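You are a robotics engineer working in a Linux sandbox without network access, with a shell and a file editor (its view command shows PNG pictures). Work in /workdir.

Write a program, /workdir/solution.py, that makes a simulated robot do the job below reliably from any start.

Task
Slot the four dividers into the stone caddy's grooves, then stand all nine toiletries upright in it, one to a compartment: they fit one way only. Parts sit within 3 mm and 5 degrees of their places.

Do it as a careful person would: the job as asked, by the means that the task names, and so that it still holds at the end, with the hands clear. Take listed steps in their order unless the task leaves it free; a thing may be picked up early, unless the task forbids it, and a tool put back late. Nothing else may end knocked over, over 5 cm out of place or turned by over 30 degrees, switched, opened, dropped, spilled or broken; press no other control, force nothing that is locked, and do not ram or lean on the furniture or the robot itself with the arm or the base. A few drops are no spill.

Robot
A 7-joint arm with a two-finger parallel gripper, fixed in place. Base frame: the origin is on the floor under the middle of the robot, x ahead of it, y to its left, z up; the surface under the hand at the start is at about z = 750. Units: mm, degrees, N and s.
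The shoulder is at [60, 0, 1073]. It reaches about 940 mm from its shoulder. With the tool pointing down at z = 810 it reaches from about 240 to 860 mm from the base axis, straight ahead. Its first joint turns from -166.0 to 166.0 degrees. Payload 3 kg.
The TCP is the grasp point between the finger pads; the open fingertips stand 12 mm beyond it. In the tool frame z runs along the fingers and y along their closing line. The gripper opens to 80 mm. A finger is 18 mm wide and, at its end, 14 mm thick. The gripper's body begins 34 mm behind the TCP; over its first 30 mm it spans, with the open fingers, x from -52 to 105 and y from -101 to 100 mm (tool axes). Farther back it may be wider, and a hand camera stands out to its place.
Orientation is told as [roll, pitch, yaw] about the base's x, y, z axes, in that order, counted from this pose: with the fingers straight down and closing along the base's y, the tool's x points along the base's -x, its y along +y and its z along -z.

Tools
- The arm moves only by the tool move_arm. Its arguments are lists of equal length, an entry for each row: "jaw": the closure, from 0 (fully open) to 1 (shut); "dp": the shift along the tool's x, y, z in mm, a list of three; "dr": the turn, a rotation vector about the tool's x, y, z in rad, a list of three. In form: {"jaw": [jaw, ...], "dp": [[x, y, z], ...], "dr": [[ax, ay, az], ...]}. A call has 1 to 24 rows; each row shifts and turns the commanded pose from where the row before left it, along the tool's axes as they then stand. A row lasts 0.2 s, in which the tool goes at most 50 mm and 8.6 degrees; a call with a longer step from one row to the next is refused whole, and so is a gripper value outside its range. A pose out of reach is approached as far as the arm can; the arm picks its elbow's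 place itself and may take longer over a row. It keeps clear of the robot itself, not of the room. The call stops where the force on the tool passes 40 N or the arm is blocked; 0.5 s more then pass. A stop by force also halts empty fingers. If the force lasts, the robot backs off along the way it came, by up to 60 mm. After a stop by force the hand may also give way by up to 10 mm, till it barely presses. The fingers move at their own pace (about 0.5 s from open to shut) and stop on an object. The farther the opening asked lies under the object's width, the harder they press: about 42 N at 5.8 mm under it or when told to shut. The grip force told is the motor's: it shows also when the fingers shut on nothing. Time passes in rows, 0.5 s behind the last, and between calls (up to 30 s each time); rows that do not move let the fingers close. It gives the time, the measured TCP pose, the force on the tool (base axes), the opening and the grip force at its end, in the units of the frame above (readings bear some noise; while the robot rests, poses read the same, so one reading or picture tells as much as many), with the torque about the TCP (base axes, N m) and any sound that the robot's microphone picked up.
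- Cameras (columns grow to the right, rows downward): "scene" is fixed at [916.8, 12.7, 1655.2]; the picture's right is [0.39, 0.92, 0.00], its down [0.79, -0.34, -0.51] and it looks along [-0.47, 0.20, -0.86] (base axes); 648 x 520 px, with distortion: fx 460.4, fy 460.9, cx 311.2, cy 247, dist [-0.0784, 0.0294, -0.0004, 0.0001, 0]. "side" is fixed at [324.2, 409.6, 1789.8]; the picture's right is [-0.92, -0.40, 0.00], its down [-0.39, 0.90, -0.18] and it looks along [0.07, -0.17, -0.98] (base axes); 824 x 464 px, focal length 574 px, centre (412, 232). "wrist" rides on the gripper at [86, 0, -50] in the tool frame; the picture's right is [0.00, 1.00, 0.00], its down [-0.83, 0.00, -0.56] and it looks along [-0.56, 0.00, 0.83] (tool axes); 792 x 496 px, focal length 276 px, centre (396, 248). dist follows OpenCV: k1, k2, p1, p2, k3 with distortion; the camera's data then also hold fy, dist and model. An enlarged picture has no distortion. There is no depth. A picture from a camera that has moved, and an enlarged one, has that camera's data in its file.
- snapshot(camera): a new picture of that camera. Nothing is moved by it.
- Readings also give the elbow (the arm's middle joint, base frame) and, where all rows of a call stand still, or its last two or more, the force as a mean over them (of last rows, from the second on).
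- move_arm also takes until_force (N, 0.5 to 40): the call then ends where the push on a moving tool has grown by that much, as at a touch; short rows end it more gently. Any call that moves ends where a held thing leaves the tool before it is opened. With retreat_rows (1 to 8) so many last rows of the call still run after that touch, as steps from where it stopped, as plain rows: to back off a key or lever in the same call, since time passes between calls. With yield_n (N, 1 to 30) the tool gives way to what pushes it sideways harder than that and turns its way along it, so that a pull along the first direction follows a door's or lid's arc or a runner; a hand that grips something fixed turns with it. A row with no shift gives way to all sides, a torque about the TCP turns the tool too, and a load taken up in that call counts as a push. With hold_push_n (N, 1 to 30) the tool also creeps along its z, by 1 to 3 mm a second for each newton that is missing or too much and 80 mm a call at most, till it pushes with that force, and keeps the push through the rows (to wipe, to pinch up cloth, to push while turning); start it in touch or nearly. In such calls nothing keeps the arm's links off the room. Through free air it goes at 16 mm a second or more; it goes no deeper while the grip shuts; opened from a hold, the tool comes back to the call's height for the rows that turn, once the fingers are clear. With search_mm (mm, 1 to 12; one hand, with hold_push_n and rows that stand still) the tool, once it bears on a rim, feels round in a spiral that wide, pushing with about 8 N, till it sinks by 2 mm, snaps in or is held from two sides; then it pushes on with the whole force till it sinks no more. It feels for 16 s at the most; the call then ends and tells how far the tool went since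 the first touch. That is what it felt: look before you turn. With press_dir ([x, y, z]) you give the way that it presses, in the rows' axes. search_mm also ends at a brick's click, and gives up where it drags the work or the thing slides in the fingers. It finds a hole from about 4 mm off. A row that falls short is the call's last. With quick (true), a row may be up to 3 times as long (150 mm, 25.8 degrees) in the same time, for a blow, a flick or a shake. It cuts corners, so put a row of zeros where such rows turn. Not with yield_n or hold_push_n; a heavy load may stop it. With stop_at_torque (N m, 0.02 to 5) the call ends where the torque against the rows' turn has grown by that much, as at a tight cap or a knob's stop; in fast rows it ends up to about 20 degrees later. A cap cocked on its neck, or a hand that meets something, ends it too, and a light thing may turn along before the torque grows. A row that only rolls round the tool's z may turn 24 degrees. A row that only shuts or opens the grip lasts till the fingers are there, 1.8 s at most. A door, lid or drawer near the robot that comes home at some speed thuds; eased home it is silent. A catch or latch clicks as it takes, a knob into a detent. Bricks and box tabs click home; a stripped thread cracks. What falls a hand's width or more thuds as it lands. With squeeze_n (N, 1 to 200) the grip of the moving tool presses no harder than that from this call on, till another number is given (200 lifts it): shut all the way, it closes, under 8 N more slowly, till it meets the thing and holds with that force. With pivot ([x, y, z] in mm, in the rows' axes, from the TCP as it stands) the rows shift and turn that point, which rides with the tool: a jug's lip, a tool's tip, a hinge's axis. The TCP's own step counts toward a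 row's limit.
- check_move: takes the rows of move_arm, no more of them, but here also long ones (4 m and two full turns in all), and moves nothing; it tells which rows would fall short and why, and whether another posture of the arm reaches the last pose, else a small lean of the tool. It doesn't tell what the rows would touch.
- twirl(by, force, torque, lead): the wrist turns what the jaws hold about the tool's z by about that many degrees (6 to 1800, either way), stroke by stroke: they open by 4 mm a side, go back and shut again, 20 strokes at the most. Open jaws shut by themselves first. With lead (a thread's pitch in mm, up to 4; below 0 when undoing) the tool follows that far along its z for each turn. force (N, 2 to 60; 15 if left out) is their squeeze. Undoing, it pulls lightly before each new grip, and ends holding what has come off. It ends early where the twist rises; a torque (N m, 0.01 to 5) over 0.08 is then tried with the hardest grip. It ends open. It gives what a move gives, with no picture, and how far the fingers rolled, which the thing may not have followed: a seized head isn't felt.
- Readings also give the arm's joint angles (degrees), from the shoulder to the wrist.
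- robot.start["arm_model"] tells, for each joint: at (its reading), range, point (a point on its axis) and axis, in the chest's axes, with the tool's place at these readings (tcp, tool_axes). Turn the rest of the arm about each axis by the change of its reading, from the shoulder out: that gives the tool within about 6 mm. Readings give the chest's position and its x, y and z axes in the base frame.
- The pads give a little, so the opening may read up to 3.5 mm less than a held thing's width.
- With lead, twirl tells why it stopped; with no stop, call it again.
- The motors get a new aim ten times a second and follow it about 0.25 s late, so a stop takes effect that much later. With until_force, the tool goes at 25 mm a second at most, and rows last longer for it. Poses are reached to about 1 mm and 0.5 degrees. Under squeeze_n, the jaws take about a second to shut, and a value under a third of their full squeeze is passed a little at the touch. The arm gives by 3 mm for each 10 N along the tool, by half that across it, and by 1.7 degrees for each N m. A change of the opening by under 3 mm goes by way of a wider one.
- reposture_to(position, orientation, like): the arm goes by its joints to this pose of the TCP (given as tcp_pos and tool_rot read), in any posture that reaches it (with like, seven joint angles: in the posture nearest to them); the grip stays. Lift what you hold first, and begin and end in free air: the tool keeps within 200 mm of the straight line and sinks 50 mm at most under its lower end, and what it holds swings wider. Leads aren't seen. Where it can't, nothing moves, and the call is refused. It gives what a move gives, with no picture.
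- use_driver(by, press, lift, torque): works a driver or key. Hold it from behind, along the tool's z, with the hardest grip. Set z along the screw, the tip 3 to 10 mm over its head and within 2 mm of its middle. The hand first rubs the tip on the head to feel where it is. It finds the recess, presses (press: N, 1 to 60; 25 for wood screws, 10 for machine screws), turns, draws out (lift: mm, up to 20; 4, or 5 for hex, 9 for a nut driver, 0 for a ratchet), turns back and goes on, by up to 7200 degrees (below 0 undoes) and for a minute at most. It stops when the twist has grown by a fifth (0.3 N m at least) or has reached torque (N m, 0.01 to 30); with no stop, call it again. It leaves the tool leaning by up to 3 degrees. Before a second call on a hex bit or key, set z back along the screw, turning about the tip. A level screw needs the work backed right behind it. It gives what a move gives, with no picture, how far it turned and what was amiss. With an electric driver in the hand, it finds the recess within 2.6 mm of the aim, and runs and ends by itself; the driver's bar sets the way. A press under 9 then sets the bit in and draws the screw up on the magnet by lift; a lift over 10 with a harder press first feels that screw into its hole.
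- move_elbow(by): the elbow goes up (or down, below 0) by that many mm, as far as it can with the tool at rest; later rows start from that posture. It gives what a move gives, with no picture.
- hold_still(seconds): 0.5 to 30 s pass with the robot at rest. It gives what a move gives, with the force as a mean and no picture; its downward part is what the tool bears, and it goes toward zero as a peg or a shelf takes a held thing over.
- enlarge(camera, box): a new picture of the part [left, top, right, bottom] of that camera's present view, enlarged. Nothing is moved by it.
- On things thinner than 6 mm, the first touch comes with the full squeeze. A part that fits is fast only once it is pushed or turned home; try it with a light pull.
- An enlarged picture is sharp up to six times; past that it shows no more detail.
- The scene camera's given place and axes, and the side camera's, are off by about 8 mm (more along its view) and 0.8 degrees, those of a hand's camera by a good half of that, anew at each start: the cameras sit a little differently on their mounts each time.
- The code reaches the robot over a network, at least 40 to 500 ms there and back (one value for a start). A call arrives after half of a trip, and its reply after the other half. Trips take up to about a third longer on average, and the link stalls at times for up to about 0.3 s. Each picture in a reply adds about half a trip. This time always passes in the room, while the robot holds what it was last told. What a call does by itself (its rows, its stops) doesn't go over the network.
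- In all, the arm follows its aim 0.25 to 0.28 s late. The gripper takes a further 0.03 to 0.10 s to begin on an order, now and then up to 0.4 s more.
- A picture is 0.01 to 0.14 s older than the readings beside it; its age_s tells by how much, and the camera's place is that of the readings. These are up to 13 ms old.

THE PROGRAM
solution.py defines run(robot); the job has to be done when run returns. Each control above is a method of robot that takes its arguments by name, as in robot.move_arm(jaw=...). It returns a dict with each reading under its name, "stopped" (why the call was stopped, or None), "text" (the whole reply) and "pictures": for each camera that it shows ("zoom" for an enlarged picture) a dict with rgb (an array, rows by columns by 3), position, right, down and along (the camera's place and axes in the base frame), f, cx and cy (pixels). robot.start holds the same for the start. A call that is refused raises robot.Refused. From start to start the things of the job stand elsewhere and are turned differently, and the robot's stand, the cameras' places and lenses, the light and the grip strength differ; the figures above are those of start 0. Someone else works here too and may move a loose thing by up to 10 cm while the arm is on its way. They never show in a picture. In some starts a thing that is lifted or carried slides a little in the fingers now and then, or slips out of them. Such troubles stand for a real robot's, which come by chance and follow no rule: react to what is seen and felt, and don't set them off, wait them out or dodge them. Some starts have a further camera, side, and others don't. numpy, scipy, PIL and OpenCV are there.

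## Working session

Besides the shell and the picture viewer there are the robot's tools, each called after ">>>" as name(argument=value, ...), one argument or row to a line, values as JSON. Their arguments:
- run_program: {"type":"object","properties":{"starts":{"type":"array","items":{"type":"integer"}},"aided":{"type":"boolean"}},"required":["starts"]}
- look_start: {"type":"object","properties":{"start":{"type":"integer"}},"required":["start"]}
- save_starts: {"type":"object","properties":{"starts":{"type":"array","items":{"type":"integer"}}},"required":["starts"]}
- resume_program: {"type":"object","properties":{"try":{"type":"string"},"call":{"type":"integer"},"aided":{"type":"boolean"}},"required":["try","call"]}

Start 0 reads:
time: 0.0
tcp_pos: [192.2, 420.9, 1053.6]
tool_rot: [0.0, 0.0, 0.0]
force: [0.9, -0.4, 0.1]
ft_torque: [0.0, 0.01, -0.01]
width: 80.2
grip_force: 0.1
joint angles: [72.5, -17.1, 0.0, 139.9, 0.0, 57.2, 72.5]
elbow: [57.8, -14.5, 1399.9]
chest position: [-0.0, 0.0, 1072.9]
chest axes: [[1.0, 0.0004, 0.0], [-0.0004, 1.0, 0.0], [0.0, 0.0, 1.0]]
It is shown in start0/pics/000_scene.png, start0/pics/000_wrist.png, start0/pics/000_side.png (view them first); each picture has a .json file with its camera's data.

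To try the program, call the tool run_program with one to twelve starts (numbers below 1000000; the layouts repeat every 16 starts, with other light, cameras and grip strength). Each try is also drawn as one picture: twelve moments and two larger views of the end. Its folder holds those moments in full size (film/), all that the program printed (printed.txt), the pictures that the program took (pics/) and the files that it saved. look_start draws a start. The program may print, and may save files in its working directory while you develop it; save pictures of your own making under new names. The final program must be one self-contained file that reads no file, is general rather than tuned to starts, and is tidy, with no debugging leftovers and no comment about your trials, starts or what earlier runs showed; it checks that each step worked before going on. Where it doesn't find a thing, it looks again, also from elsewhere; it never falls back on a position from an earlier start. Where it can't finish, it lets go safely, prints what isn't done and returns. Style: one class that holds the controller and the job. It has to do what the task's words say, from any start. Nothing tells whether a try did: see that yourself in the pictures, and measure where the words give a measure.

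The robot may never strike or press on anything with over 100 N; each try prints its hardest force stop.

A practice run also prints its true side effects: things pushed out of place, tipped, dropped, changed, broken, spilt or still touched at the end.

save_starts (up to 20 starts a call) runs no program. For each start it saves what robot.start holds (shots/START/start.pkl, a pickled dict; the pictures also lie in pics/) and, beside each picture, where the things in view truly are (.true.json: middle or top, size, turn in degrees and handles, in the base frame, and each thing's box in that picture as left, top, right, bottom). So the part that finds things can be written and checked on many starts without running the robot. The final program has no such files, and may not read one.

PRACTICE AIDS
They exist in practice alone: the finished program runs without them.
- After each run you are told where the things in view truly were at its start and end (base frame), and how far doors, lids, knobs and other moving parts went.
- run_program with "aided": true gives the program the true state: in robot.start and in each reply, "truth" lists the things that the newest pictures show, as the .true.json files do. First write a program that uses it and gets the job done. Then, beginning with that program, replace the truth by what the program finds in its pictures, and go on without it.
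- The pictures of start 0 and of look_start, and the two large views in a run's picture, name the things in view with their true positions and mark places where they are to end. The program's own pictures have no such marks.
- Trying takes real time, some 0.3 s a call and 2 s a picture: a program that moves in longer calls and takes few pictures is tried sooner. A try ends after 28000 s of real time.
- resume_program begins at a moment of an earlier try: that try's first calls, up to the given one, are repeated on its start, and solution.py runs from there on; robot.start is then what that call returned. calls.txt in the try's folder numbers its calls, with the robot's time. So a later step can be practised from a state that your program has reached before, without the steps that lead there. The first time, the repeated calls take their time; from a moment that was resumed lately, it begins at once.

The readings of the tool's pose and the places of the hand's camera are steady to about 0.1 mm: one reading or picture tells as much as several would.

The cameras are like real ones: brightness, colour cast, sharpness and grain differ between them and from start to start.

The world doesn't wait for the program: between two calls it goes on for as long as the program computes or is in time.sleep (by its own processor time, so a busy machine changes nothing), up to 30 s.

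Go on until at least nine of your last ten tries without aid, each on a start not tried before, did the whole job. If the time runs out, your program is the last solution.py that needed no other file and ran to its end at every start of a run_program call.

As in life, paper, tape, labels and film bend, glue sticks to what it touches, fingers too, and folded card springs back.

```bash
cd /workdir; ls -laR . | head -50; cat start0/pics/*.json; nproc; free -g; python3 -c "import cv2, scipy, numpy; print(cv2.__version__, scipy.__version__, numpy.__version__)"
```

```text
.:
total 16
drwxr-xr-x  4 agent agent 4096 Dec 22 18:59 .
drwxr-xr-x 22 root  root  4096 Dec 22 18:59 ..
drwxr-xr-x  2 agent agent 4096 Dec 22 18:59 pics
drwxr-xr-x  3 agent agent 4096 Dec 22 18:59 start0

./pics:
total 8
drwxr-xr-x 2 agent agent 4096 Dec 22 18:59 .
drwxr-xr-x 4 agent agent 4096 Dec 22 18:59 ..

./start0:
total 12
drwxr-xr-x 3 agent agent 4096 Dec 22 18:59 .
drwxr-xr-x 4 agent agent 4096 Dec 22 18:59 ..
drwxr-xr-x 2 agent agent 4096 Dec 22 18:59 pics

./start0/pics:
total 1440
drwxr-xr-x 2 agent agent   4096 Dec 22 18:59 .
drwxr-xr-x 3 agent agent   4096 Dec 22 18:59 ..
-rw-r--r-- 1 agent agent    272 Jan  1  1970 000_scene.json
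-rw-r--r-- 1 agent agent 431737 Jan  1  1970 000_scene.png
-rw-r--r-- 1 agent agent    197 Jan  1  1970 000_side.json
-rw-r--r-- 1 agent agent 516887 Jan  1  1970 000_side.png
-rw-r--r-- 1 agent agent    192 Jan  1  1970 000_wrist.json
-rw-r--r-- 1 agent agent 498580 Jan  1  1970 000_wrist.png
{"position": [916.8, 12.7, 1655.2], "right": [0.3935, 0.9193, 0.0], "down": [0.7913, -0.3387, -0.5091], "along": [-0.468, 0.2004, -0.8607], "f": 460.4, "cx": 311.2, "cy": 247.0, "fy": 460.9, "dist": [-0.0784, 0.0294, -0.0004, 0.0001, 0], "model": "radial", "age_s": 0.068}{"position": [324.2, 409.6, 1789.8], "right": [-0.9159, -0.4014, 0.0], "down": [-0.3947, 0.9006, -0.1821], "along": [0.0731, -0.1668, -0.9833], "f": 573.8, "cx": 412.0, "cy": 232.0, "age_s": 0.067}{"position": [105.8, 421.1, 1103.1], "right": [-0.0012, 1.0, 0.0011], "down": [0.8274, 0.0004, 0.5617], "along": [0.5617, 0.0016, -0.8273], "f": 275.6, "cx": 396.0, "cy": 248.0, "age_s": 0.05}2
               total        used        free      shared  buff/cache   available
Mem:               3           0           3           0           0           3
Swap:              0           0           0
4.12.0 1.16.1 2.3.5
```

View /workdir/start0/pics/000_scene.png

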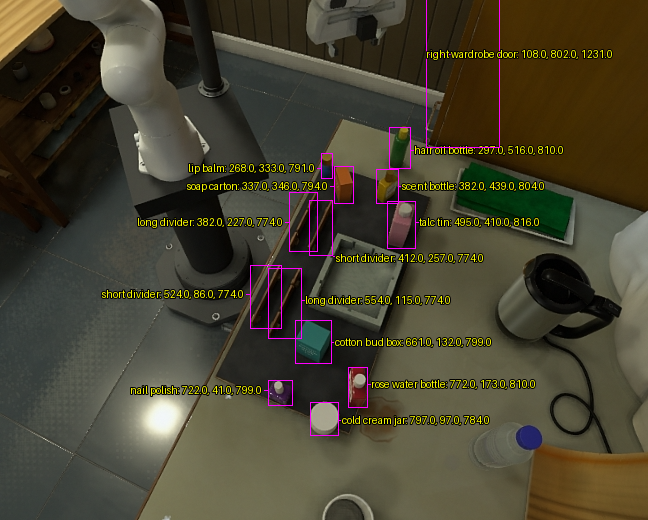

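View /workdir/start0/pics/000_wrist.png

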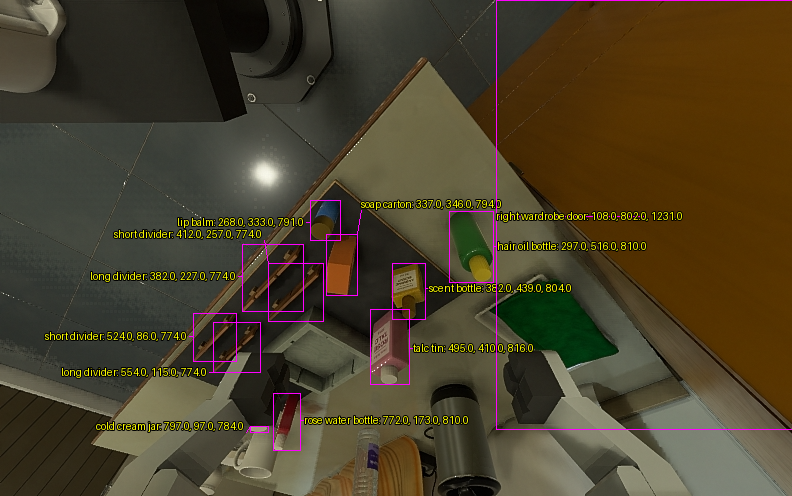

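View /workdir/start0/pics/000_side.png

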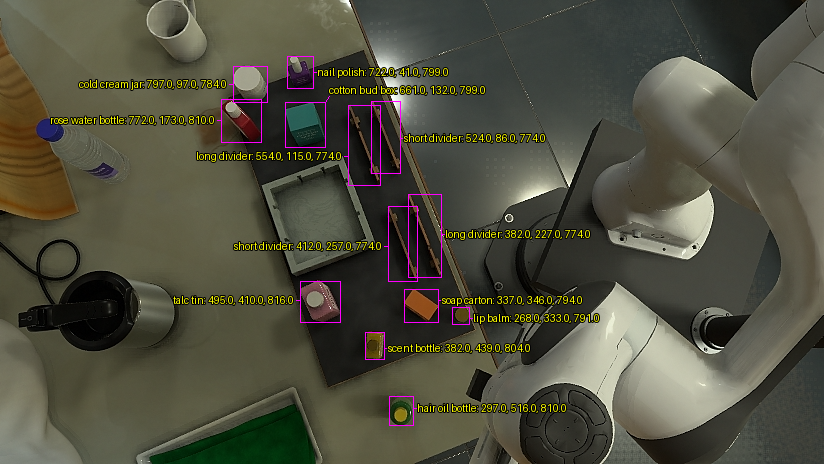

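>>> save_starts(
  starts=[0,1,2,3,4,5,6,7,8,9,10,11,12,13,14,15],
)

```text
shots/0: start.pkl, pics/000_scene.true.json, pics/000_wrist.true.json, pics/000_side.true.json
shots/1: start.pkl, pics/000_scene.true.json, pics/000_wrist.true.json, pics/000_side.true.json
shots/2: start.pkl, pics/000_scene.true.json, pics/000_wrist.true.json, pics/000_side.true.json
shots/3: start.pkl, pics/000_scene.true.json, pics/000_wrist.true.json, pics/000_side.true.json
shots/4: start.pkl, pics/000_scene.true.json, pics/000_wrist.true.json, pics/000_side.true.json
shots/5: start.pkl, pics/000_scene.true.json, pics/000_wrist.true.json, pics/000_side.true.json
shots/6: start.pkl, pics/000_scene.true.json, pics/000_wrist.true.json, pics/000_side.true.json
shots/7: start.pkl, pics/000_scene.true.json, pics/000_wrist.true.json, pics/000_side.true.json
shots/8: start.pkl, pics/000_scene.true.json, pics/000_wrist.true.json, pics/000_side.true.json
shots/9: start.pkl, pics/000_scene.true.json, pics/000_wrist.true.json, pics/000_side.true.json
shots/10: start.pkl, pics/000_scene.true.json, pics/000_wrist.true.json, pics/000_side.true.json
shots/11: start.pkl, pics/000_scene.true.json, pics/000_wrist.true.json, pics/000_side.true.json
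shots/12: start.pkl, pics/000_scene.true.json, pics/000_wrist.true.json, pics/000_side.true.json
shots/13: start.pkl, pics/000_scene.true.json, pics/000_wrist.true.json, pics/000_side.true.json
shots/14: start.pkl, pics/000_scene.true.json, pics/000_wrist.true.json, pics/000_side.true.json
shots/15: start.pkl, pics/000_scene.true.json, pics/000_wrist.true.json, pics/000_side.true.json
```

>>> look_start(
  start=1,
)

```text
time: 0.0
tcp_pos: [359.8, 325.3, 1040.3]
tool_rot: [0.0, 0.0, 0.0]
force: [-0.4, -0.7, 0.6]
ft_torque: [-0.03, 0.04, -0.01]
width: 79.9
grip_force: 0.0
joint angles: [46.9, -16.0, 0.5, 140.9, 0.1, 55.1, 47.2]
elbow: [53.2, -3.8, 1398.4]
chest position: [-0.0, 0.1, 1072.9]
chest axes: [[1.0, 0.0, 0.0], [0.0, 1.0, 0.0], [0.0, 0.0, 1.0]]
pictures: runs/002_start1/pics/000_scene.png, runs/002_start1/pics/000_wrist.png, runs/002_start1/pics/000_side.png
```

```bash
cd /workdir; cat shots/0/pics/000_scene.true.json; echo; cat shots/1/pics/000_scene.true.json; echo; python3 -c "
import pickle
s=pickle.load(open('shots/0/start.pkl','rb'))
for k,v in s.items():
    if k!='pictures': print(k,v)
for k,v in s['pictures'].items():
    print(k,{a:(b if a!='rgb' else b.shape) for a,b in v.items()})
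"; ls shots/0/pics; ls shots/*/pics/*side.png
```

```text
{"time_s": 0.0, "things": [{"name": "long divider", "centre": [382.0, 227.0, 774.0], "size": [155.0, 4.0, 30.0], "yaw": -45.0, "tilt": 0, "foot_top_z": [759.0, 789.0], "box": [289, 192, 317, 251]}, {"name": "short divider", "centre": [524.0, 86.0, 774.0], "size": [139.0, 4.0, 30.0], "yaw": 135.0, "tilt": 180, "foot_top_z": [759.0, 789.0], "box": [250, 265, 281, 328]}, {"name": "long divider", "centre": [554.0, 115.0, 774.0], "size": [155.0, 4.0, 30.0], "yaw": 135.0, "tilt": 0, "foot_top_z": [759.0, 789.0], "box": [268, 268, 301, 338]}, {"name": "short divider", "centre": [412.0, 257.0, 774.0], "size": [139.0, 4.0, 30.0], "yaw": -45.0, "tilt": 180, "foot_top_z": [759.0, 789.0], "box": [309, 200, 332, 255]}, {"name": "cold cream jar", "centre": [797.0, 97.0, 784.0], "size": [51.0, 51.0, 50.0], "yaw": -45.0, "tilt": 0, "foot_top_z": [759.0, 809.0], "box": [310, 402, 338, 435]}, {"name": "lip balm", "centre": [268.0, 333.0, 791.0], "size": [25.0, 25.0, 64.0], "yaw": -24.0, "tilt": 0, "foot_top_z": [759.0, 823.0], "box": [321, 153, 332, 178]}, {"name": "soap carton", "centre": [337.0, 346.0, 794.0], "size": [29.0, 51.0, 70.0], "yaw": 79.0, "tilt": 0, "foot_top_z": [759.0, 829.0], "box": [334, 166, 353, 203]}, {"name": "cotton bud box", "centre": [661.0, 132.0, 799.0], "size": [43.0, 51.0, 80.0], "yaw": 130.0, "tilt": 0, "foot_top_z": [759.0, 839.0], "box": [295, 320, 331, 363]}, {"name": "nail polish", "centre": [722.0, 41.0, 799.0], "size": [29.0, 37.0, 80.0], "yaw": 134.0, "tilt": 0, "foot_top_z": [759.0, 839.0], "box": [268, 380, 292, 405]}, {"name": "scent bottle", "centre": [382.0, 439.0, 804.0], "size": [43.0, 25.0, 90.0], "yaw": 110.0, "tilt": 0, "foot_top_z": [759.0, 849.0], "box": [376, 169, 398, 203]}, {"name":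 "rose water bottle", "centre": [772.0, 173.0, 810.0], "size": [57.0, 25.0, 102.0], "yaw": -22.0, "tilt": 0, "foot_top_z": [759.0, 861.0], "box": [348, 367, 367, 407]}, {"name": "talc tin", "centre": [495.0, 410.0, 816.0], "size": [57.0, 37.0, 114.0], "yaw": -40.0, "tilt": 0, "foot_top_z": [759.0, 873.0], "box": [387, 201, 415, 248]}, {"name": "hair oil bottle", "centre": [297.0, 516.0, 810.0], "size": [37.0, 37.0, 120.0], "yaw": 166.0, "tilt": 0, "foot_top_z": [750.0, 870.0], "box": [389, 127, 410, 168]}, {"name": "right wardrobe door", "centre": [108.0, 802.0, 1231.0], "handles": [[-52.0, 901.0, 1060.0]], "moves": "turns", "axis": [0.0, 0.0, 1.0], "pivot": [261.0, 635.0, 0.0], "now": 0.0, "shut_open": [0.0, 86.0], "box": [426, -33, 499, 147]}]}
{"time_s": 0.0, "things": [{"name": "long divider", "centre": [453.0, 227.0, 774.0], "size": [155.0, 4.0, 30.0], "yaw": -45.0, "tilt": 0, "foot_top_z": [759.0, 789.0], "box": [265, 224, 293, 280]}, {"name": "short divider", "centre": [595.0, 86.0, 774.0], "size": [139.0, 4.0, 30.0], "yaw": 135.0, "tilt": 180, "foot_top_z": [759.0, 789.0], "box": [302, 289, 335, 353]}, {"name": "long divider", "centre": [624.0, 115.0, 774.0], "size": [155.0, 4.0, 30.0], "yaw": 135.0, "tilt": 0, "foot_top_z": [759.0, 789.0], "box": [320, 280, 358, 348]}, {"name": "short divider", "centre": [483.0, 257.0, 774.0], "size": [139.0, 4.0, 30.0], "yaw": -45.0, "tilt": 180, "foot_top_z": [759.0, 789.0], "box": [284, 220, 310, 271]}, {"name": "cold cream jar", "centre": [807.0, -83.0, 775.0], "size": [51.0, 51.0, 50.0], "yaw": -14.0, "tilt": 0, "foot_top_z": [750.0, 800.0], "box": [389, 418, 427, 463]}, {"name": "lip balm", "centre": [332.0, 350.0, 791.0], "size": [25.0, 25.0, 64.0], "yaw": 133.0, "tilt": 0, "foot_top_z": [759.0, 823.0], "box": [246, 184,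 258, 212]}, {"name": "soap carton", "centre": [403.0, 535.0, 785.0], "size": [29.0, 51.0, 70.0], "yaw": 116.0, "tilt": 0, "foot_top_z": [750.0, 820.0], "box": [298, 149, 319, 177]}, {"name": "cotton bud box", "centre": [768.0, 96.0, 799.0], "size": [43.0, 51.0, 80.0], "yaw": 168.0, "tilt": 0, "foot_top_z": [759.0, 839.0], "box": [391, 306, 432, 363]}, {"name": "nail polish", "centre": [673.0, 124.0, 799.0], "size": [29.0, 37.0, 80.0], "yaw": -3.0, "tilt": 0, "foot_top_z": [759.0, 839.0], "box": [354, 291, 374, 329]}, {"name": "scent bottle", "centre": [511.0, 363.0, 804.0], "size": [43.0, 25.0, 90.0], "yaw": -14.0, "tilt": 0, "foot_top_z": [759.0, 849.0], "box": [315, 189, 336, 228]}, {"name": "rose water bottle", "centre": [818.0, 324.0, 762.0], "size": [57.0, 25.0, 102.0], "yaw": -26.0, "tilt": 90, "foot_top_z": [750.0, 775.0], "box": [430, 251, 474, 290]}, {"name": "talc tin", "centre": [725.0, 175.0, 816.0], "size": [57.0, 37.0, 114.0], "yaw": -39.0, "tilt": 0, "foot_top_z": [759.0, 873.0], "box": [381, 264, 419, 321]}, {"name": "hair oil bottle", "centre": [447.0, 393.0, 819.0], "size": [37.0, 37.0, 120.0], "yaw": 164.0, "tilt": 0, "foot_top_z": [759.0, 879.0], "box": [296, 165, 312, 213]}, {"name": "black work board", "centre": [605.0, 237.0, 760.0], "size": [580.0, 280.0, 21.0], "yaw": -45.0, "tilt": 0, "foot_top_z": [750.0, 771.0], "box": [240, 179, 488, 416]}, {"name": "stone caddy", "centre": [640.0, 272.0, 779.0], "size": [170.0, 154.0, 40.0], "yaw": -45.0, "tilt": 0, "foot_top_z": [759.0, 799.0], "box": [318, 216, 423, 304]}]}
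stopped None
text time: 0.0
tcp_pos: [192.2, 420.9, 1053.6]
tool_rot: [0.0, 0.0, 0.0]
force: [0.9, -0.4, 0.1]
ft_torque: [0.0, 0.01, -0.01]
width: 80.2
grip_force: 0.1
joint angles: [72.5, -17.1, 0.0, 139.9, 0.0, 57.2, 72.5]
elbow: [57.8, -14.5, 1399.9]
chest position: [-0.0, 0.0, 1072.9]
chest axes: [[1.0, 0.0004, 0.0], [-0.0004, 1.0, 0.0], [0.0, 0.0, 1.0]]
time 0.0
tcp_pos [192.2, 420.9, 1053.6]
tool_rot [0.0, 0.0, 0.0]
force [0.9, -0.4, 0.1]
ft_torque [0.0, 0.01, -0.01]
width 80.2
grip_force 0.1
joint angles [72.5, -17.1, 0.0, 139.9, 0.0, 57.2, 72.5]
elbow [57.8, -14.5, 1399.9]
chest position [-0.0, 0.0, 1072.9]
chest axes [[1.0, 0.0004, 0.0], [-0.0004, 1.0, 0.0], [0.0, 0.0, 1.0]]
arm_model {'at': [72.5, -17.14, 0.05, 139.95, 0.01, 57.18, 72.51], 'range': [[-164.0, 164.0], [-99.0, 99.0], [-164.0, 164.0], [6.0, 174.0], [-164.0, 164.0], [-33.0, 179.0], [-209.0, 119.0]], 'point': [[60.0, 0.0, 0.0], [60.0, 0.0, 0.0], [32.0, -88.8, 302.0], [55.6, -13.6, 326.3], [165.9, 336.9, 187.5], [165.9, 336.9, 187.5], [192.3, 420.9, 80.5]], 'axis': [[0.0, 0.0, 1.0], [-0.9537, 0.3008, 0.0], [-0.0886, -0.281, 0.9556], [-0.9539, 0.3, -0.0002], [0.2523, 0.8017, -0.5419], [-0.9539, 0.3001, -0.0001], [0.0001, 0.0001, -1.0]], 'slides': [False, False, False, False, False, False, False], 'tcp': [192.4, 420.9, -19.5], 'tool_axes': [[-1.0, -0.0005, -0.0001], [-0.0005, 1.0, 0.0001], [0.0001, 0.0001, -1.0]]}
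scene {'position': array([ 916.8,   12.7, 1655.2]), 'right': array([0.3935, 0.9193, 0.    ]), 'down': array([ 0.7913, -0.3387, -0.5091]), 'along': array([-0.468 ,  0.2004, -0.8607]), 'f': 460.4, 'cx': 311.2, 'cy': 247.0, 'fy': 460.9, 'dist': array([-0.0784,  0.0294, -0.0004,  0.0001,  0.    ]), 'model': 'radial', 'age_s': 0.068, 'rgb': (520, 648, 3)}
wrist {'position': array([ 105.8,  421.1, 1103.1]), 'right': array([-0.0012,  1.    ,  0.0011]), 'down': array([8.274e-01, 4.000e-04, 5.617e-01]), 'along': array([ 0.5617,  0.0016, -0.8273]), 'f': 275.6, 'cx': 396.0, 'cy': 248.0, 'age_s': 0.05, 'rgb': (496, 792, 3)}
side {'position': array([ 324.2,  409.6, 1789.8]), 'right': array([-0.9159, -0.4014,  0.    ]), 'down': array([-0.3947,  0.9006, -0.1821]), 'along': array([ 0.0731, -0.1668, -0.9833]), 'f': 573.8, 'cx': 412.0, 'cy': 232.0, 'age_s': 0.067, 'rgb': (464, 824, 3)}
000_scene.json
000_scene.png
000_scene.true.json
000_side.json
000_side.png
000_side.true.json
000_wrist.json
000_wrist.png
000_wrist.true.json
shots/0/pics/000_side.png
shots/1/pics/000_side.png
shots/10/pics/000_side.png
shots/11/pics/000_side.png
shots/12/pics/000_side.png
shots/13/pics/000_side.png
shots/14/pics/000_side.png
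shots/15/pics/000_side.png
shots/2/pics/000_side.png
shots/3/pics/000_side.png
shots/4/pics/000_side.png
shots/5/pics/000_side.png
shots/6/pics/000_side.png
shots/7/pics/000_side.png
shots/8/pics/000_side.png
shots/9/pics/000_side.png
```

View /workdir/runs/002_start1/pics/000_scene.png

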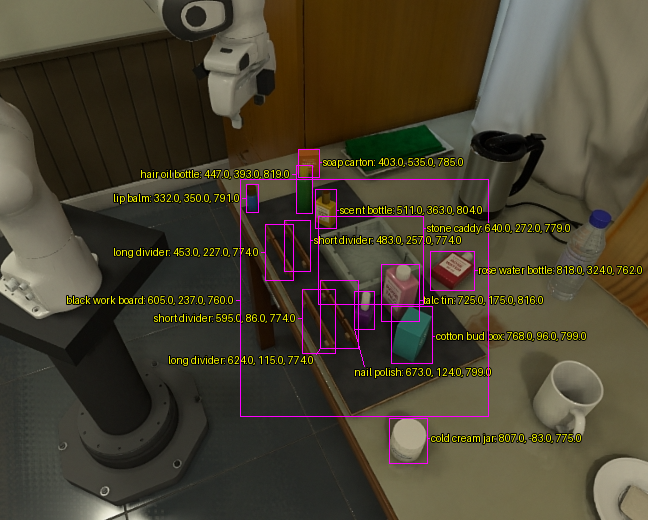

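```bash
cd /workdir; cat > tab.py <<'E'
import json,glob,pickle,sys
for s in map(int,sys.argv[1:]):
    th={}
    for c in ['scene','side','wrist']:
        try: j=json.load(open(f'shots/{s}/pics/000_{c}.true.json'))
        except: continue
        for t in j['things']:
            th[(t['name'],tuple(t['centre']))]=t
    st=pickle.load(open(f'shots/{s}/start.pkl','rb'))
    print('== start',s,st['tcp_pos'],st['tool_rot'],'chest',st['chest position'],list(st['pictures']), st['pictures']['scene']['position'])
    for t in th.values():
        if 'size' in t: print('  %-20s'%t['name'],t['centre'],t['size'],t['yaw'],t['tilt'],t['foot_top_z'])
        else: print('  ',t['name'],t['centre'])
E
python3 tab.py 0 1 2 3 4 5 6 7 8 9 10 11 12 13 14 15 | sed 's/\.0//g'
```

```text
== start 0 [192.2, 420.9, 1053.6] [0, 0, 0] chest [-0, 0, 1072.9] ['scene', 'wrist', 'side'] [ 916.8   12.7 1655.2]
  long divider         [382, 227, 774] [155, 4, 30] -45 0 [759, 789]
  short divider        [524, 86, 774] [139, 4, 30] 135 180 [759, 789]
  long divider         [554, 115, 774] [155, 4, 30] 135 0 [759, 789]
  short divider        [412, 257, 774] [139, 4, 30] -45 180 [759, 789]
  cold cream jar       [797, 97, 784] [51, 51, 50] -45 0 [759, 809]
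  lip balm             [268, 333, 791] [25, 25, 64] -24 0 [759, 823]
  soap carton          [337, 346, 794] [29, 51, 70] 79 0 [759, 829]
  cotton bud box       [661, 132, 799] [43, 51, 80] 130 0 [759, 839]
  nail polish          [722, 41, 799] [29, 37, 80] 134 0 [759, 839]
  scent bottle         [382, 439, 804] [43, 25, 90] 110 0 [759, 849]
  rose water bottle    [772, 173, 810] [57, 25, 102] -22 0 [759, 861]
  talc tin             [495, 410, 816] [57, 37, 114] -40 0 [759, 873]
  hair oil bottle      [297, 516, 810] [37, 37, 120] 166 0 [750, 870]
   right wardrobe door [108, 802, 1231]
== start 1 [359.8, 325.3, 1040.3] [0, 0, 0] chest [-0, 0.1, 1072.9] ['scene', 'wrist', 'side'] [ 783.3 -428.3 1507.2]
  long divider         [453, 227, 774] [155, 4, 30] -45 0 [759, 789]
  short divider        [595, 86, 774] [139, 4, 30] 135 180 [759, 789]
  long divider         [624, 115, 774] [155, 4, 30] 135 0 [759, 789]
  short divider        [483, 257, 774] [139, 4, 30] -45 180 [759, 789]
  cold cream jar       [807, -83, 775] [51, 51, 50] -14 0 [750, 800]
  lip balm             [332, 350, 791] [25, 25, 64] 133 0 [759, 823]
  soap carton          [403, 535, 785] [29, 51, 70] 116 0 [750, 820]
  cotton bud box       [768, 96, 799] [43, 51, 80] 168 0 [759, 839]
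  nail polish          [673, 124, 799] [29, 37, 80] -3 0 [759, 839]
  scent bottle         [511, 363, 804] [43, 25, 90] -14 0 [759, 849]
  rose water bottle    [818, 324, 762] [57, 25, 102] -26 90 [750, 775]
  talc tin             [725, 175, 816] [57, 37, 114] -39 0 [759, 873]
  hair oil bottle      [447, 393, 819] [37, 37, 120] 164 0 [759, 879]
  black work board     [605, 237, 760] [580, 280, 21] -45 0 [750, 771]
  stone caddy          [640, 272, 779] [170, 154, 40] -45 0 [759, 799]
== start 2 [-142.1, 464, 1053.2] [0, 0, 0] chest [-0, -0.1, 1072.8] ['scene', 'wrist', 'side'] [ 880.9  824.5 1429. ]
  long divider         [210, 531, 774] [155, 4, 30] 0 0 [759, 789]
  short divider        [410, 531, 774] [139, 4, 30] 180 180 [759, 789]
  long divider         [410, 573, 774] [155, 4, 30] -180 0 [759, 789]
  short divider        [210, 573, 774] [139, 4, 30] 0 180 [759, 789]
  cold cream jar       [563, 528, 784] [51, 51, 50] 64 0 [759, 809]
  lip balm             [101, 582, 791] [25, 25, 64] -79 0 [759, 823]
  soap carton          [444, 650, 794] [29, 51, 70] -148 0 [759, 829]
  cotton bud box       [552, 715, 799] [43, 51, 80] -158 0 [759, 839]
  nail polish          [532, 612, 799] [29, 37, 80] -126 0 [759, 839]
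  scent bottle         [75, 680, 804] [43, 25, 90] 131 0 [759, 849]
  rose water bottle    [202, 823, 801] [57, 25, 102] -16 0 [750, 852]
  talc tin             [151, 700, 816] [57, 37, 114] 132 0 [759, 873]
  hair oil bottle      [86, 509, 819] [37, 37, 120] -153 0 [759, 879]
   right wardrobe door [-390, 744, 1231]
== start 3 [294.8, 475.8, 1100] [0, 0, 0] chest [0, 0, 1073] ['scene', 'wrist', 'side'] [1092.1 -154.9 1457.9]
  long divider         [418, 262, 774] [155, 4, 30] -45 0 [759, 789]
  short divider        [559, 121, 774] [139, 4, 30] 135 180 [759, 789]
  long divider         [589, 151, 774] [155, 4, 30] 135 0 [759, 789]
  short divider        [448, 292, 774] [139, 4, 30] -45 180 [759, 789]
  cold cream jar       [704, 194, 784] [51, 51, 50] 179 0 [759, 809]
  lip balm             [456, 408, 791] [25, 25, 64] 3 0 [759, 823]
  soap carton          [445, 490, 794] [29, 51, 70] -107 0 [759, 829]
  cotton bud box       [823, 50, 790] [43, 51, 80] 93 0 [750, 830]
  nail polish          [786, 153, 799] [29, 37, 80] 166 0 [759, 839]
  scent bottle         [286, 453, 795] [43, 25, 90] -130 0 [750, 840]
  rose water bottle    [777, 255, 810] [57, 25, 102] 28 0 [759, 861]
  talc tin             [321, 545, 807] [57, 37, 114] -15 0 [750, 864]
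  hair oil bottle      [386, 578, 810] [37, 37, 120] -43 0 [750, 870]
   right wardrobe door [144, 837, 1231]
== start 4 [172.9, 357.4, 1072.1] [0, 0, 0] chest [-0.2, 0.1, 1072.9] ['scene', 'wrist', 'side'] [ 746.6 -465.4 1511.5]
  long divider         [489, 192, 774] [155, 4, 30] -45 0 [759, 789]
  short divider        [630, 50, 774] [139, 4, 30] 135 180 [759, 789]
  long divider         [660, 80, 774] [155, 4, 30] 135 0 [759, 789]
  short divider        [518, 221, 774] [139, 4, 30] -45 180 [759, 789]
  cold cream jar       [753, 103, 784] [51, 51, 50] -45 0 [759, 809]
  lip balm             [579, 390, 791] [25, 25, 64] 116 0 [759, 823]
  soap carton          [379, 288, 794] [29, 51, 70] 133 0 [759, 829]
  cotton bud box       [817, 156, 799] [43, 51, 80] 56 0 [759, 839]
  nail polish          [858, -60, 790] [29, 37, 80] -23 0 [750, 830]
  scent bottle         [458, 515, 795] [43, 25, 90] 145 0 [750, 840]
  rose water bottle    [764, 380, 801] [57, 25, 102] 137 0 [750, 852]
  talc tin             [432, 402, 816] [57, 37, 114] -110 0 [759, 873]
  hair oil bottle      [508, 433, 819] [37, 37, 120] -4 0 [759, 879]
   right wardrobe door [215, 767, 1231]
== start 5 [391, 400.5, 1016.6] [0, 0, 0] chest [0.1, 0, 1072.9] ['scene', 'wrist', 'side'] [1284.4  -59.8 1470.6]
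  long divider         [489, 192, 774] [155, 4, 30] -45 0 [759, 789]
  short divider        [630, 50, 774] [139, 4, 30] 135 180 [759, 789]
  long divider         [660, 80, 774] [155, 4, 30] 135 0 [759, 789]
  short divider        [518, 221, 774] [139, 4, 30] -45 180 [759, 789]
  cold cream jar       [916, -62, 775] [51, 51, 50] 4 0 [750, 800]
  lip balm             [319, 351, 762] [25, 25, 64] 43 90 [745, 780]
  soap carton          [537, 311, 794] [29, 51, 70] 35 0 [759, 829]
  cotton bud box       [812, 69, 799] [43, 51, 80] -23 0 [759, 839]
  nail polish          [872, 105, 799] [29, 37, 80] 10 0 [759, 839]
  scent bottle         [429, 468, 795] [43, 25, 90] -51 0 [750, 840]
  rose water bottle    [892, 209, 801] [57, 25, 102] 68 0 [750, 852]
  talc tin             [614, 363, 816] [57, 37, 114] -61 0 [759, 873]
  hair oil bottle      [504, 449, 819] [37, 37, 120] -31 0 [759, 879]
  stone caddy          [675, 237, 779] [170, 154, 40] -45 0 [759, 799]
  black work board     [640, 202, 760] [580, 280, 21] -45 0 [750, 771]
   face cloth [623, 684, 764]
== start 6 [390.9, 49.5, 1104.2] [0, 0, 0] chest [-0.1, -0.2, 1073.1] ['scene', 'wrist', 'side'] [1033.9  502.6 1612.6]
  long divider         [418, 192, 774] [155, 4, 30] -45 0 [759, 789]
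  short divider        [559, 50, 774] [139, 4, 30] 135 180 [759, 789]
  long divider         [589, 80, 774] [155, 4, 30] 135 0 [759, 789]
  short divider        [448, 221, 774] [139, 4, 30] -45 180 [759, 789]
  cold cream jar       [791, 103, 784] [51, 51, 50] -69 0 [759, 809]
  lip balm             [332, 288, 791] [25, 25, 64] 151 0 [759, 823]
  soap carton          [477, 363, 794] [29, 51, 70] -30 0 [759, 829]
  cotton bud box       [794, -73, 790] [43, 51, 80] -13 0 [750, 830]
  nail polish          [678, -78, 799] [29, 37, 80] 104 0 [759, 839]
  scent bottle         [254, 376, 771] [43, 25, 90] 146 90 [750, 793]
  rose water bottle    [771, 283, 801] [57, 25, 102] -174 0 [750, 852]
  talc tin             [382, 363, 816] [57, 37, 114] -151 0 [759, 873]
  hair oil bottle      [380, 521, 810] [37, 37, 120] 81 0 [750, 870]
  black work board     [569, 202, 760] [580, 280, 21] -45 0 [750, 771]
  stone caddy          [605, 237, 779] [170, 154, 40] -45 0 [759, 799]
== start 7 [375.6, 376, 1075.1] [0, 0, 0] chest [0.1, -0, 1072.9] ['scene', 'wrist', 'side'] [ 781.7 -480.1 1407.8]
  long divider         [453, 298, 774] [155, 4, 30] -45 0 [759, 789]
  short divider        [595, 156, 774] [139, 4, 30] 135 180 [759, 789]
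  long divider         [624, 186, 774] [155, 4, 30] 135 0 [759, 789]
  short divider        [483, 327, 774] [139, 4, 30] -45 180 [759, 789]
  cold cream jar       [880, 127, 775] [51, 51, 50] -15 0 [750, 800]
  lip balm             [392, 564, 782] [25, 25, 64] -10 0 [750, 814]
  soap carton          [510, 523, 794] [29, 51, 70] 47 0 [759, 829]
  cotton bud box       [868, 59, 771] [43, 51, 80] 158 90 [750, 793]
  nail polish          [698, 26, 799] [29, 37, 80] 40 0 [759, 839]
  scent bottle         [467, 421, 804] [43, 25, 90] 4 0 [759, 849]
  rose water bottle    [742, 418, 801] [57, 25, 102] 126 0 [750, 852]
  talc tin             [425, 625, 807] [57, 37, 114] 50 0 [750, 864]
  hair oil bottle      [358, 385, 819] [37, 37, 120] -118 0 [759, 879]
  black work board     [605, 308, 760] [580, 280, 21] -45 0 [750, 771]
  stone caddy          [640, 343, 779] [170, 154, 40] -45 0 [759, 799]
== start 8 [284.2, 453.3, 1069.8] [0, 0, 0] chest [-0, -0.1, 1073] ['scene', 'wrist', 'side'] [-458.6  445.6 1449.8]
  long divider         [160, 481, 774] [155, 4, 30] 0 0 [759, 789]
  short divider        [360, 481, 774] [139, 4, 30] 180 180 [759, 789]
  long divider         [360, 523, 774] [155, 4, 30] 180 0 [759, 789]
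  short divider        [160, 523, 774] [139, 4, 30] 0 180 [759, 789]
  cold cream jar       [425, 572, 784] [51, 51, 50] -155 0 [759, 809]
  lip balm             [-86, 478, 782] [25, 25, 64] 77 0 [750, 814]
  soap carton          [19, 608, 794] [29, 51, 70] -99 0 [759, 829]
  cotton bud box       [527, 649, 799] [43, 51, 80] -164 0 [759, 839]
  nail polish          [430, 645, 799] [29, 37, 80] -85 0 [759, 839]
  scent bottle         [2, 532, 804] [43, 25, 90] -56 0 [759, 849]
  rose water bottle    [412, 802, 762] [57, 25, 102] 160 90 [750, 775]
  talc tin             [90, 662, 816] [57, 37, 114] -177 0 [759, 873]
  hair oil bottle      [32, 459, 819] [37, 37, 120] 81 0 [759, 879]
  black work board     [260, 595, 760] [580, 280, 21] 0 0 [750, 771]
  stone caddy          [260, 645, 779] [170, 154, 40] 0 0 [759, 799]
== start 9 [459.1, 71.6, 1011.8] [0, 0, 0] chest [0.1, 0, 1073] ['scene', 'wrist', 'side'] [ -92.1  463.5 1498.4]
  long divider         [418, 262, 774] [155, 4, 30] -45 0 [759, 789]
  short divider        [559, 121, 774] [139, 4, 30] 135 180 [759, 789]
  long divider         [589, 151, 774] [155, 4, 30] 135 0 [759, 789]
  short divider        [448, 292, 774] [139, 4, 30] -45 180 [759, 789]
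  cold cream jar       [696, 25, 784] [51, 51, 50] -51 0 [759, 809]
  lip balm             [349, 533, 763] [25, 25, 64] 39 90 [745, 780]
  soap carton          [438, 375, 794] [29, 51, 70] 139 0 [759, 829]
  cotton bud box       [760, 193, 799] [43, 51, 80] -163 0 [759, 839]
  nail polish          [820, 148, 799] [29, 37, 80] 1 0 [759, 839]
  scent bottle         [322, 379, 804] [43, 25, 90] 104 0 [759, 849]
  rose water bottle    [695, 432, 801] [57, 25, 102] -28 0 [750, 852]
  talc tin             [553, 423, 816] [57, 37, 114] -134 0 [759, 873]
  hair oil bottle      [419, 439, 819] [37, 37, 120] 73 0 [759, 879]
  black work board     [569, 272, 760] [580, 280, 21] -45 0 [750, 771]
  stone caddy          [605, 308, 779] [170, 154, 40] -45 0 [759, 799]
== start 10 [402.7, 79.2, 1103.6] [0, 0, 0] chest [-0, -0, 1073] ['scene', 'wrist', 'side'] [1240.7   -9.3 1474.6]
  long divider         [559, 333, 774] [155, 4, 30] -45 0 [759, 789]
  short divider        [701, 192, 774] [139, 4, 30] 135 180 [759, 789]
  long divider         [730, 221, 774] [155, 4, 30] 135 0 [759, 789]
  short divider        [589, 363, 774] [139, 4, 30] -45 180 [759, 789]
  cold cream jar       [826, 134, 784] [51, 51, 50] 70 0 [759, 809]
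  lip balm             [501, 434, 791] [25, 25, 64] -17 0 [759, 823]
  soap carton          [612, 563, 794] [29, 51, 70] 17 0 [759, 829]
  cotton bud box       [924, 59, 790] [43, 51, 80] 58 0 [750, 830]
  nail polish          [932, 256, 799] [29, 37, 80] -153 0 [759, 839]
  scent bottle         [517, 523, 804] [43, 25, 90] 71 0 [759, 849]
  rose water bottle    [787, 529, 801] [57, 25, 102] 118 0 [750, 852]
  talc tin             [591, 468, 816] [57, 37, 114] 99 0 [759, 873]
  hair oil bottle      [408, 540, 810] [37, 37, 120] -169 0 [750, 870]
== start 11 [333, 450.1, 1052.2] [0, 0, 0] chest [-0.1, 0.1, 1073] ['scene', 'wrist', 'side'] [1223.2  128.6 1466.3]
  long divider         [453, 227, 774] [155, 4, 30] -45 0 [759, 789]
  short divider        [595, 86, 774] [139, 4, 30] 135 180 [759, 789]
  long divider         [624, 115, 774] [155, 4, 30] 135 0 [759, 789]
  short divider        [483, 257, 774] [139, 4, 30] -45 180 [759, 789]
  cold cream jar       [720, 160, 784] [51, 51, 50] 102 0 [759, 809]
  lip balm             [374, 309, 791] [25, 25, 64] -152 0 [759, 823]
  soap carton          [507, 316, 794] [29, 51, 70] 108 0 [759, 829]
  cotton bud box       [824, 116, 799] [43, 51, 80] -173 0 [759, 839]
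  nail polish          [807, -36, 790] [29, 37, 80] 69 0 [750, 830]
  scent bottle         [515, 398, 804] [43, 25, 90] -140 0 [759, 849]
  rose water bottle    [688, 426, 801] [57, 25, 102] 0 0 [750, 852]
  talc tin             [307, 433, 807] [57, 37, 114] 35 0 [750, 864]
  hair oil bottle      [332, 510, 768] [37, 37, 120] -134 90 [746, 790]
   right wardrobe door [179, 802, 1231]
== start 12 [354.8, 409.4, 1060.6] [0, 0, 0] chest [0.1, 0.1, 1072.9] ['scene', 'wrist', 'side'] [ 860.4 -451.1 1470.5]
  long divider         [489, 192, 774] [155, 4, 30] -45 0 [759, 789]
  short divider        [630, 50, 774] [139, 4, 30] 135 180 [759, 789]
  long divider         [660, 80, 774] [155, 4, 30] 135 0 [759, 789]
  short divider        [518, 221, 774] [139, 4, 30] -45 180 [759, 789]
  cold cream jar       [747, -72, 784] [51, 51, 50] 161 0 [759, 809]
  lip balm             [400, 474, 782] [25, 25, 64] -71 0 [750, 814]
  soap carton          [504, 299, 794] [29, 51, 70] -94 0 [759, 829]
  cotton bud box       [897, 8, 794] [43, 51, 80] -134 12 [750, 838]
  nail polish          [866, -76, 790] [29, 37, 80] -154 0 [750, 830]
  scent bottle         [443, 515, 795] [43, 25, 90] -35 0 [750, 840]
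  rose water bottle    [828, 308, 801] [57, 25, 102] -179 0 [750, 852]
  talc tin             [570, 368, 816] [57, 37, 114] 109 0 [759, 873]
  hair oil bottle      [373, 298, 819] [37, 37, 120] -11 0 [759, 879]
   right wardrobe door [215, 767, 1231]
== start 13 [254.2, 368.5, 1019.6] [0, 0, 0] chest [0.1, 0, 1073] ['scene', 'wrist', 'side'] [ 966.6  -96.3 1684.3]
  long divider         [488, 333, 774] [155, 4, 30] -45 0 [759, 789]
  short divider        [630, 192, 774] [139, 4, 30] 135 180 [759, 789]
  long divider         [660, 222, 774] [155, 4, 30] 135 0 [759, 789]
  short divider        [518, 363, 774] [139, 4, 30] -45 180 [759, 789]
  cold cream jar       [935, 117, 775] [51, 51, 50] -128 0 [750, 800]
  lip balm             [435, 441, 791] [25, 25, 64] -111 0 [759, 823]
  soap carton          [462, 527, 794] [29, 51, 70] 153 0 [759, 829]
  cotton bud box       [790, 152, 799] [43, 51, 80] 56 0 [759, 839]
  nail polish          [740, 251, 799] [29, 37, 80] 62 0 [759, 839]
  scent bottle         [300, 527, 795] [43, 25, 90] -65 0 [750, 840]
  rose water bottle    [904, 223, 810] [57, 25, 102] 31 0 [759, 861]
  talc tin             [536, 413, 816] [57, 37, 114] 32 0 [759, 873]
  hair oil bottle      [379, 611, 810] [37, 37, 120] -130 0 [750, 870]
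== start 14 [112.4, 416.1, 1043.4] [0, 0, 0] chest [-0.1, 0.1, 1073] ['scene', 'wrist', 'side'] [1369.   -47.3 1402.1]
  long divider         [524, 227, 774] [155, 4, 30] -45 0 [759, 789]
  short divider        [665, 86, 774] [139, 4, 30] 135 180 [759, 789]
  long divider         [695, 116, 774] [155, 4, 30] 135 0 [759, 789]
  short divider        [554, 257, 774] [139, 4, 30] -45 180 [759, 789]
  cold cream jar       [754, -19, 784] [51, 51, 50] -63 0 [759, 809]
  lip balm             [436, 500, 782] [25, 25, 64] 76 0 [750, 814]
  soap carton          [480, 553, 785] [29, 51, 70] 46 0 [750, 820]
  cotton bud box       [868, 166, 799] [43, 51, 80] -178 0 [759, 839]
  nail polish          [962, -12, 790] [29, 37, 80] -115 0 [750, 830]
  scent bottle         [336, 404, 795] [43, 25, 90] -125 0 [750, 840]
  rose water bottle    [772, 402, 801] [57, 25, 102] 111 0 [750, 852]
  talc tin             [636, 410, 816] [57, 37, 114] -40 0 [759, 873]
  hair oil bottle      [571, 352, 819] [37, 37, 120] 62 0 [759, 879]
== start 15 [397.7, 102.3, 1063.7] [0, 0, 0] chest [0.1, -0.1, 1073] ['scene', 'wrist', 'side'] [ 991.5   10.7 1624.7]
  long divider         [524, 298, 774] [155, 4, 30] -45 0 [759, 789]
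  short divider        [665, 156, 774] [139, 4, 30] 135 180 [759, 789]
  long divider         [695, 186, 774] [155, 4, 30] 135 0 [759, 789]
  short divider        [554, 327, 774] [139, 4, 30] -45 180 [759, 789]
  cold cream jar       [777, 87, 784] [51, 51, 50] 53 0 [759, 809]
  lip balm             [422, 498, 782] [25, 25, 64] 11 0 [750, 814]
  soap carton          [573, 417, 794] [29, 51, 70] 35 0 [759, 829]
  cotton bud box       [890, 185, 799] [43, 51, 80] 164 0 [759, 839]
  nail polish          [841, 134, 799] [29, 37, 80] -63 0 [759, 839]
  scent bottle         [457, 590, 795] [43, 25, 90] 36 0 [750, 840]
  rose water bottle    [646, 496, 810] [57, 25, 102] 26 0 [759, 861]
  talc tin             [453, 411, 816] [57, 37, 114] 166 0 [759, 873]
  hair oil bottle      [485, 638, 769] [37, 37, 120] 34 90 [743, 794]
```

```bash
cd /workdir; mkdir -p v; python3 -c "
import pickle,numpy as np,cv2
for c in ['scene','side']:
  for g in range(2):
    ims=[]
    for s in range(g*8,g*8+8):
        st=pickle.load(open(f'shots/{s}/start.pkl','rb'))
        im=st['pictures'][c]['rgb'][:,:,::-1].copy()
        im=cv2.resize(im,(648,520)) if c=='scene' else im
        cv2.putText(im,str(s),(10,30),0,1,(0,255,255),2)
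        ims.append(im)
    if c=='scene': M=np.vstack([np.hstack(ims[:3]),np.hstack(ims[3:6]),np.hstack(ims[6:8]+[ims[0]*0])])
    else: M=np.vstack([np.hstack(ims[i*2:i*2+2]) for i in range(4)])
    cv2.imwrite(f'v/{c}{g}.png',M)
"
```

```text
(no output)
```

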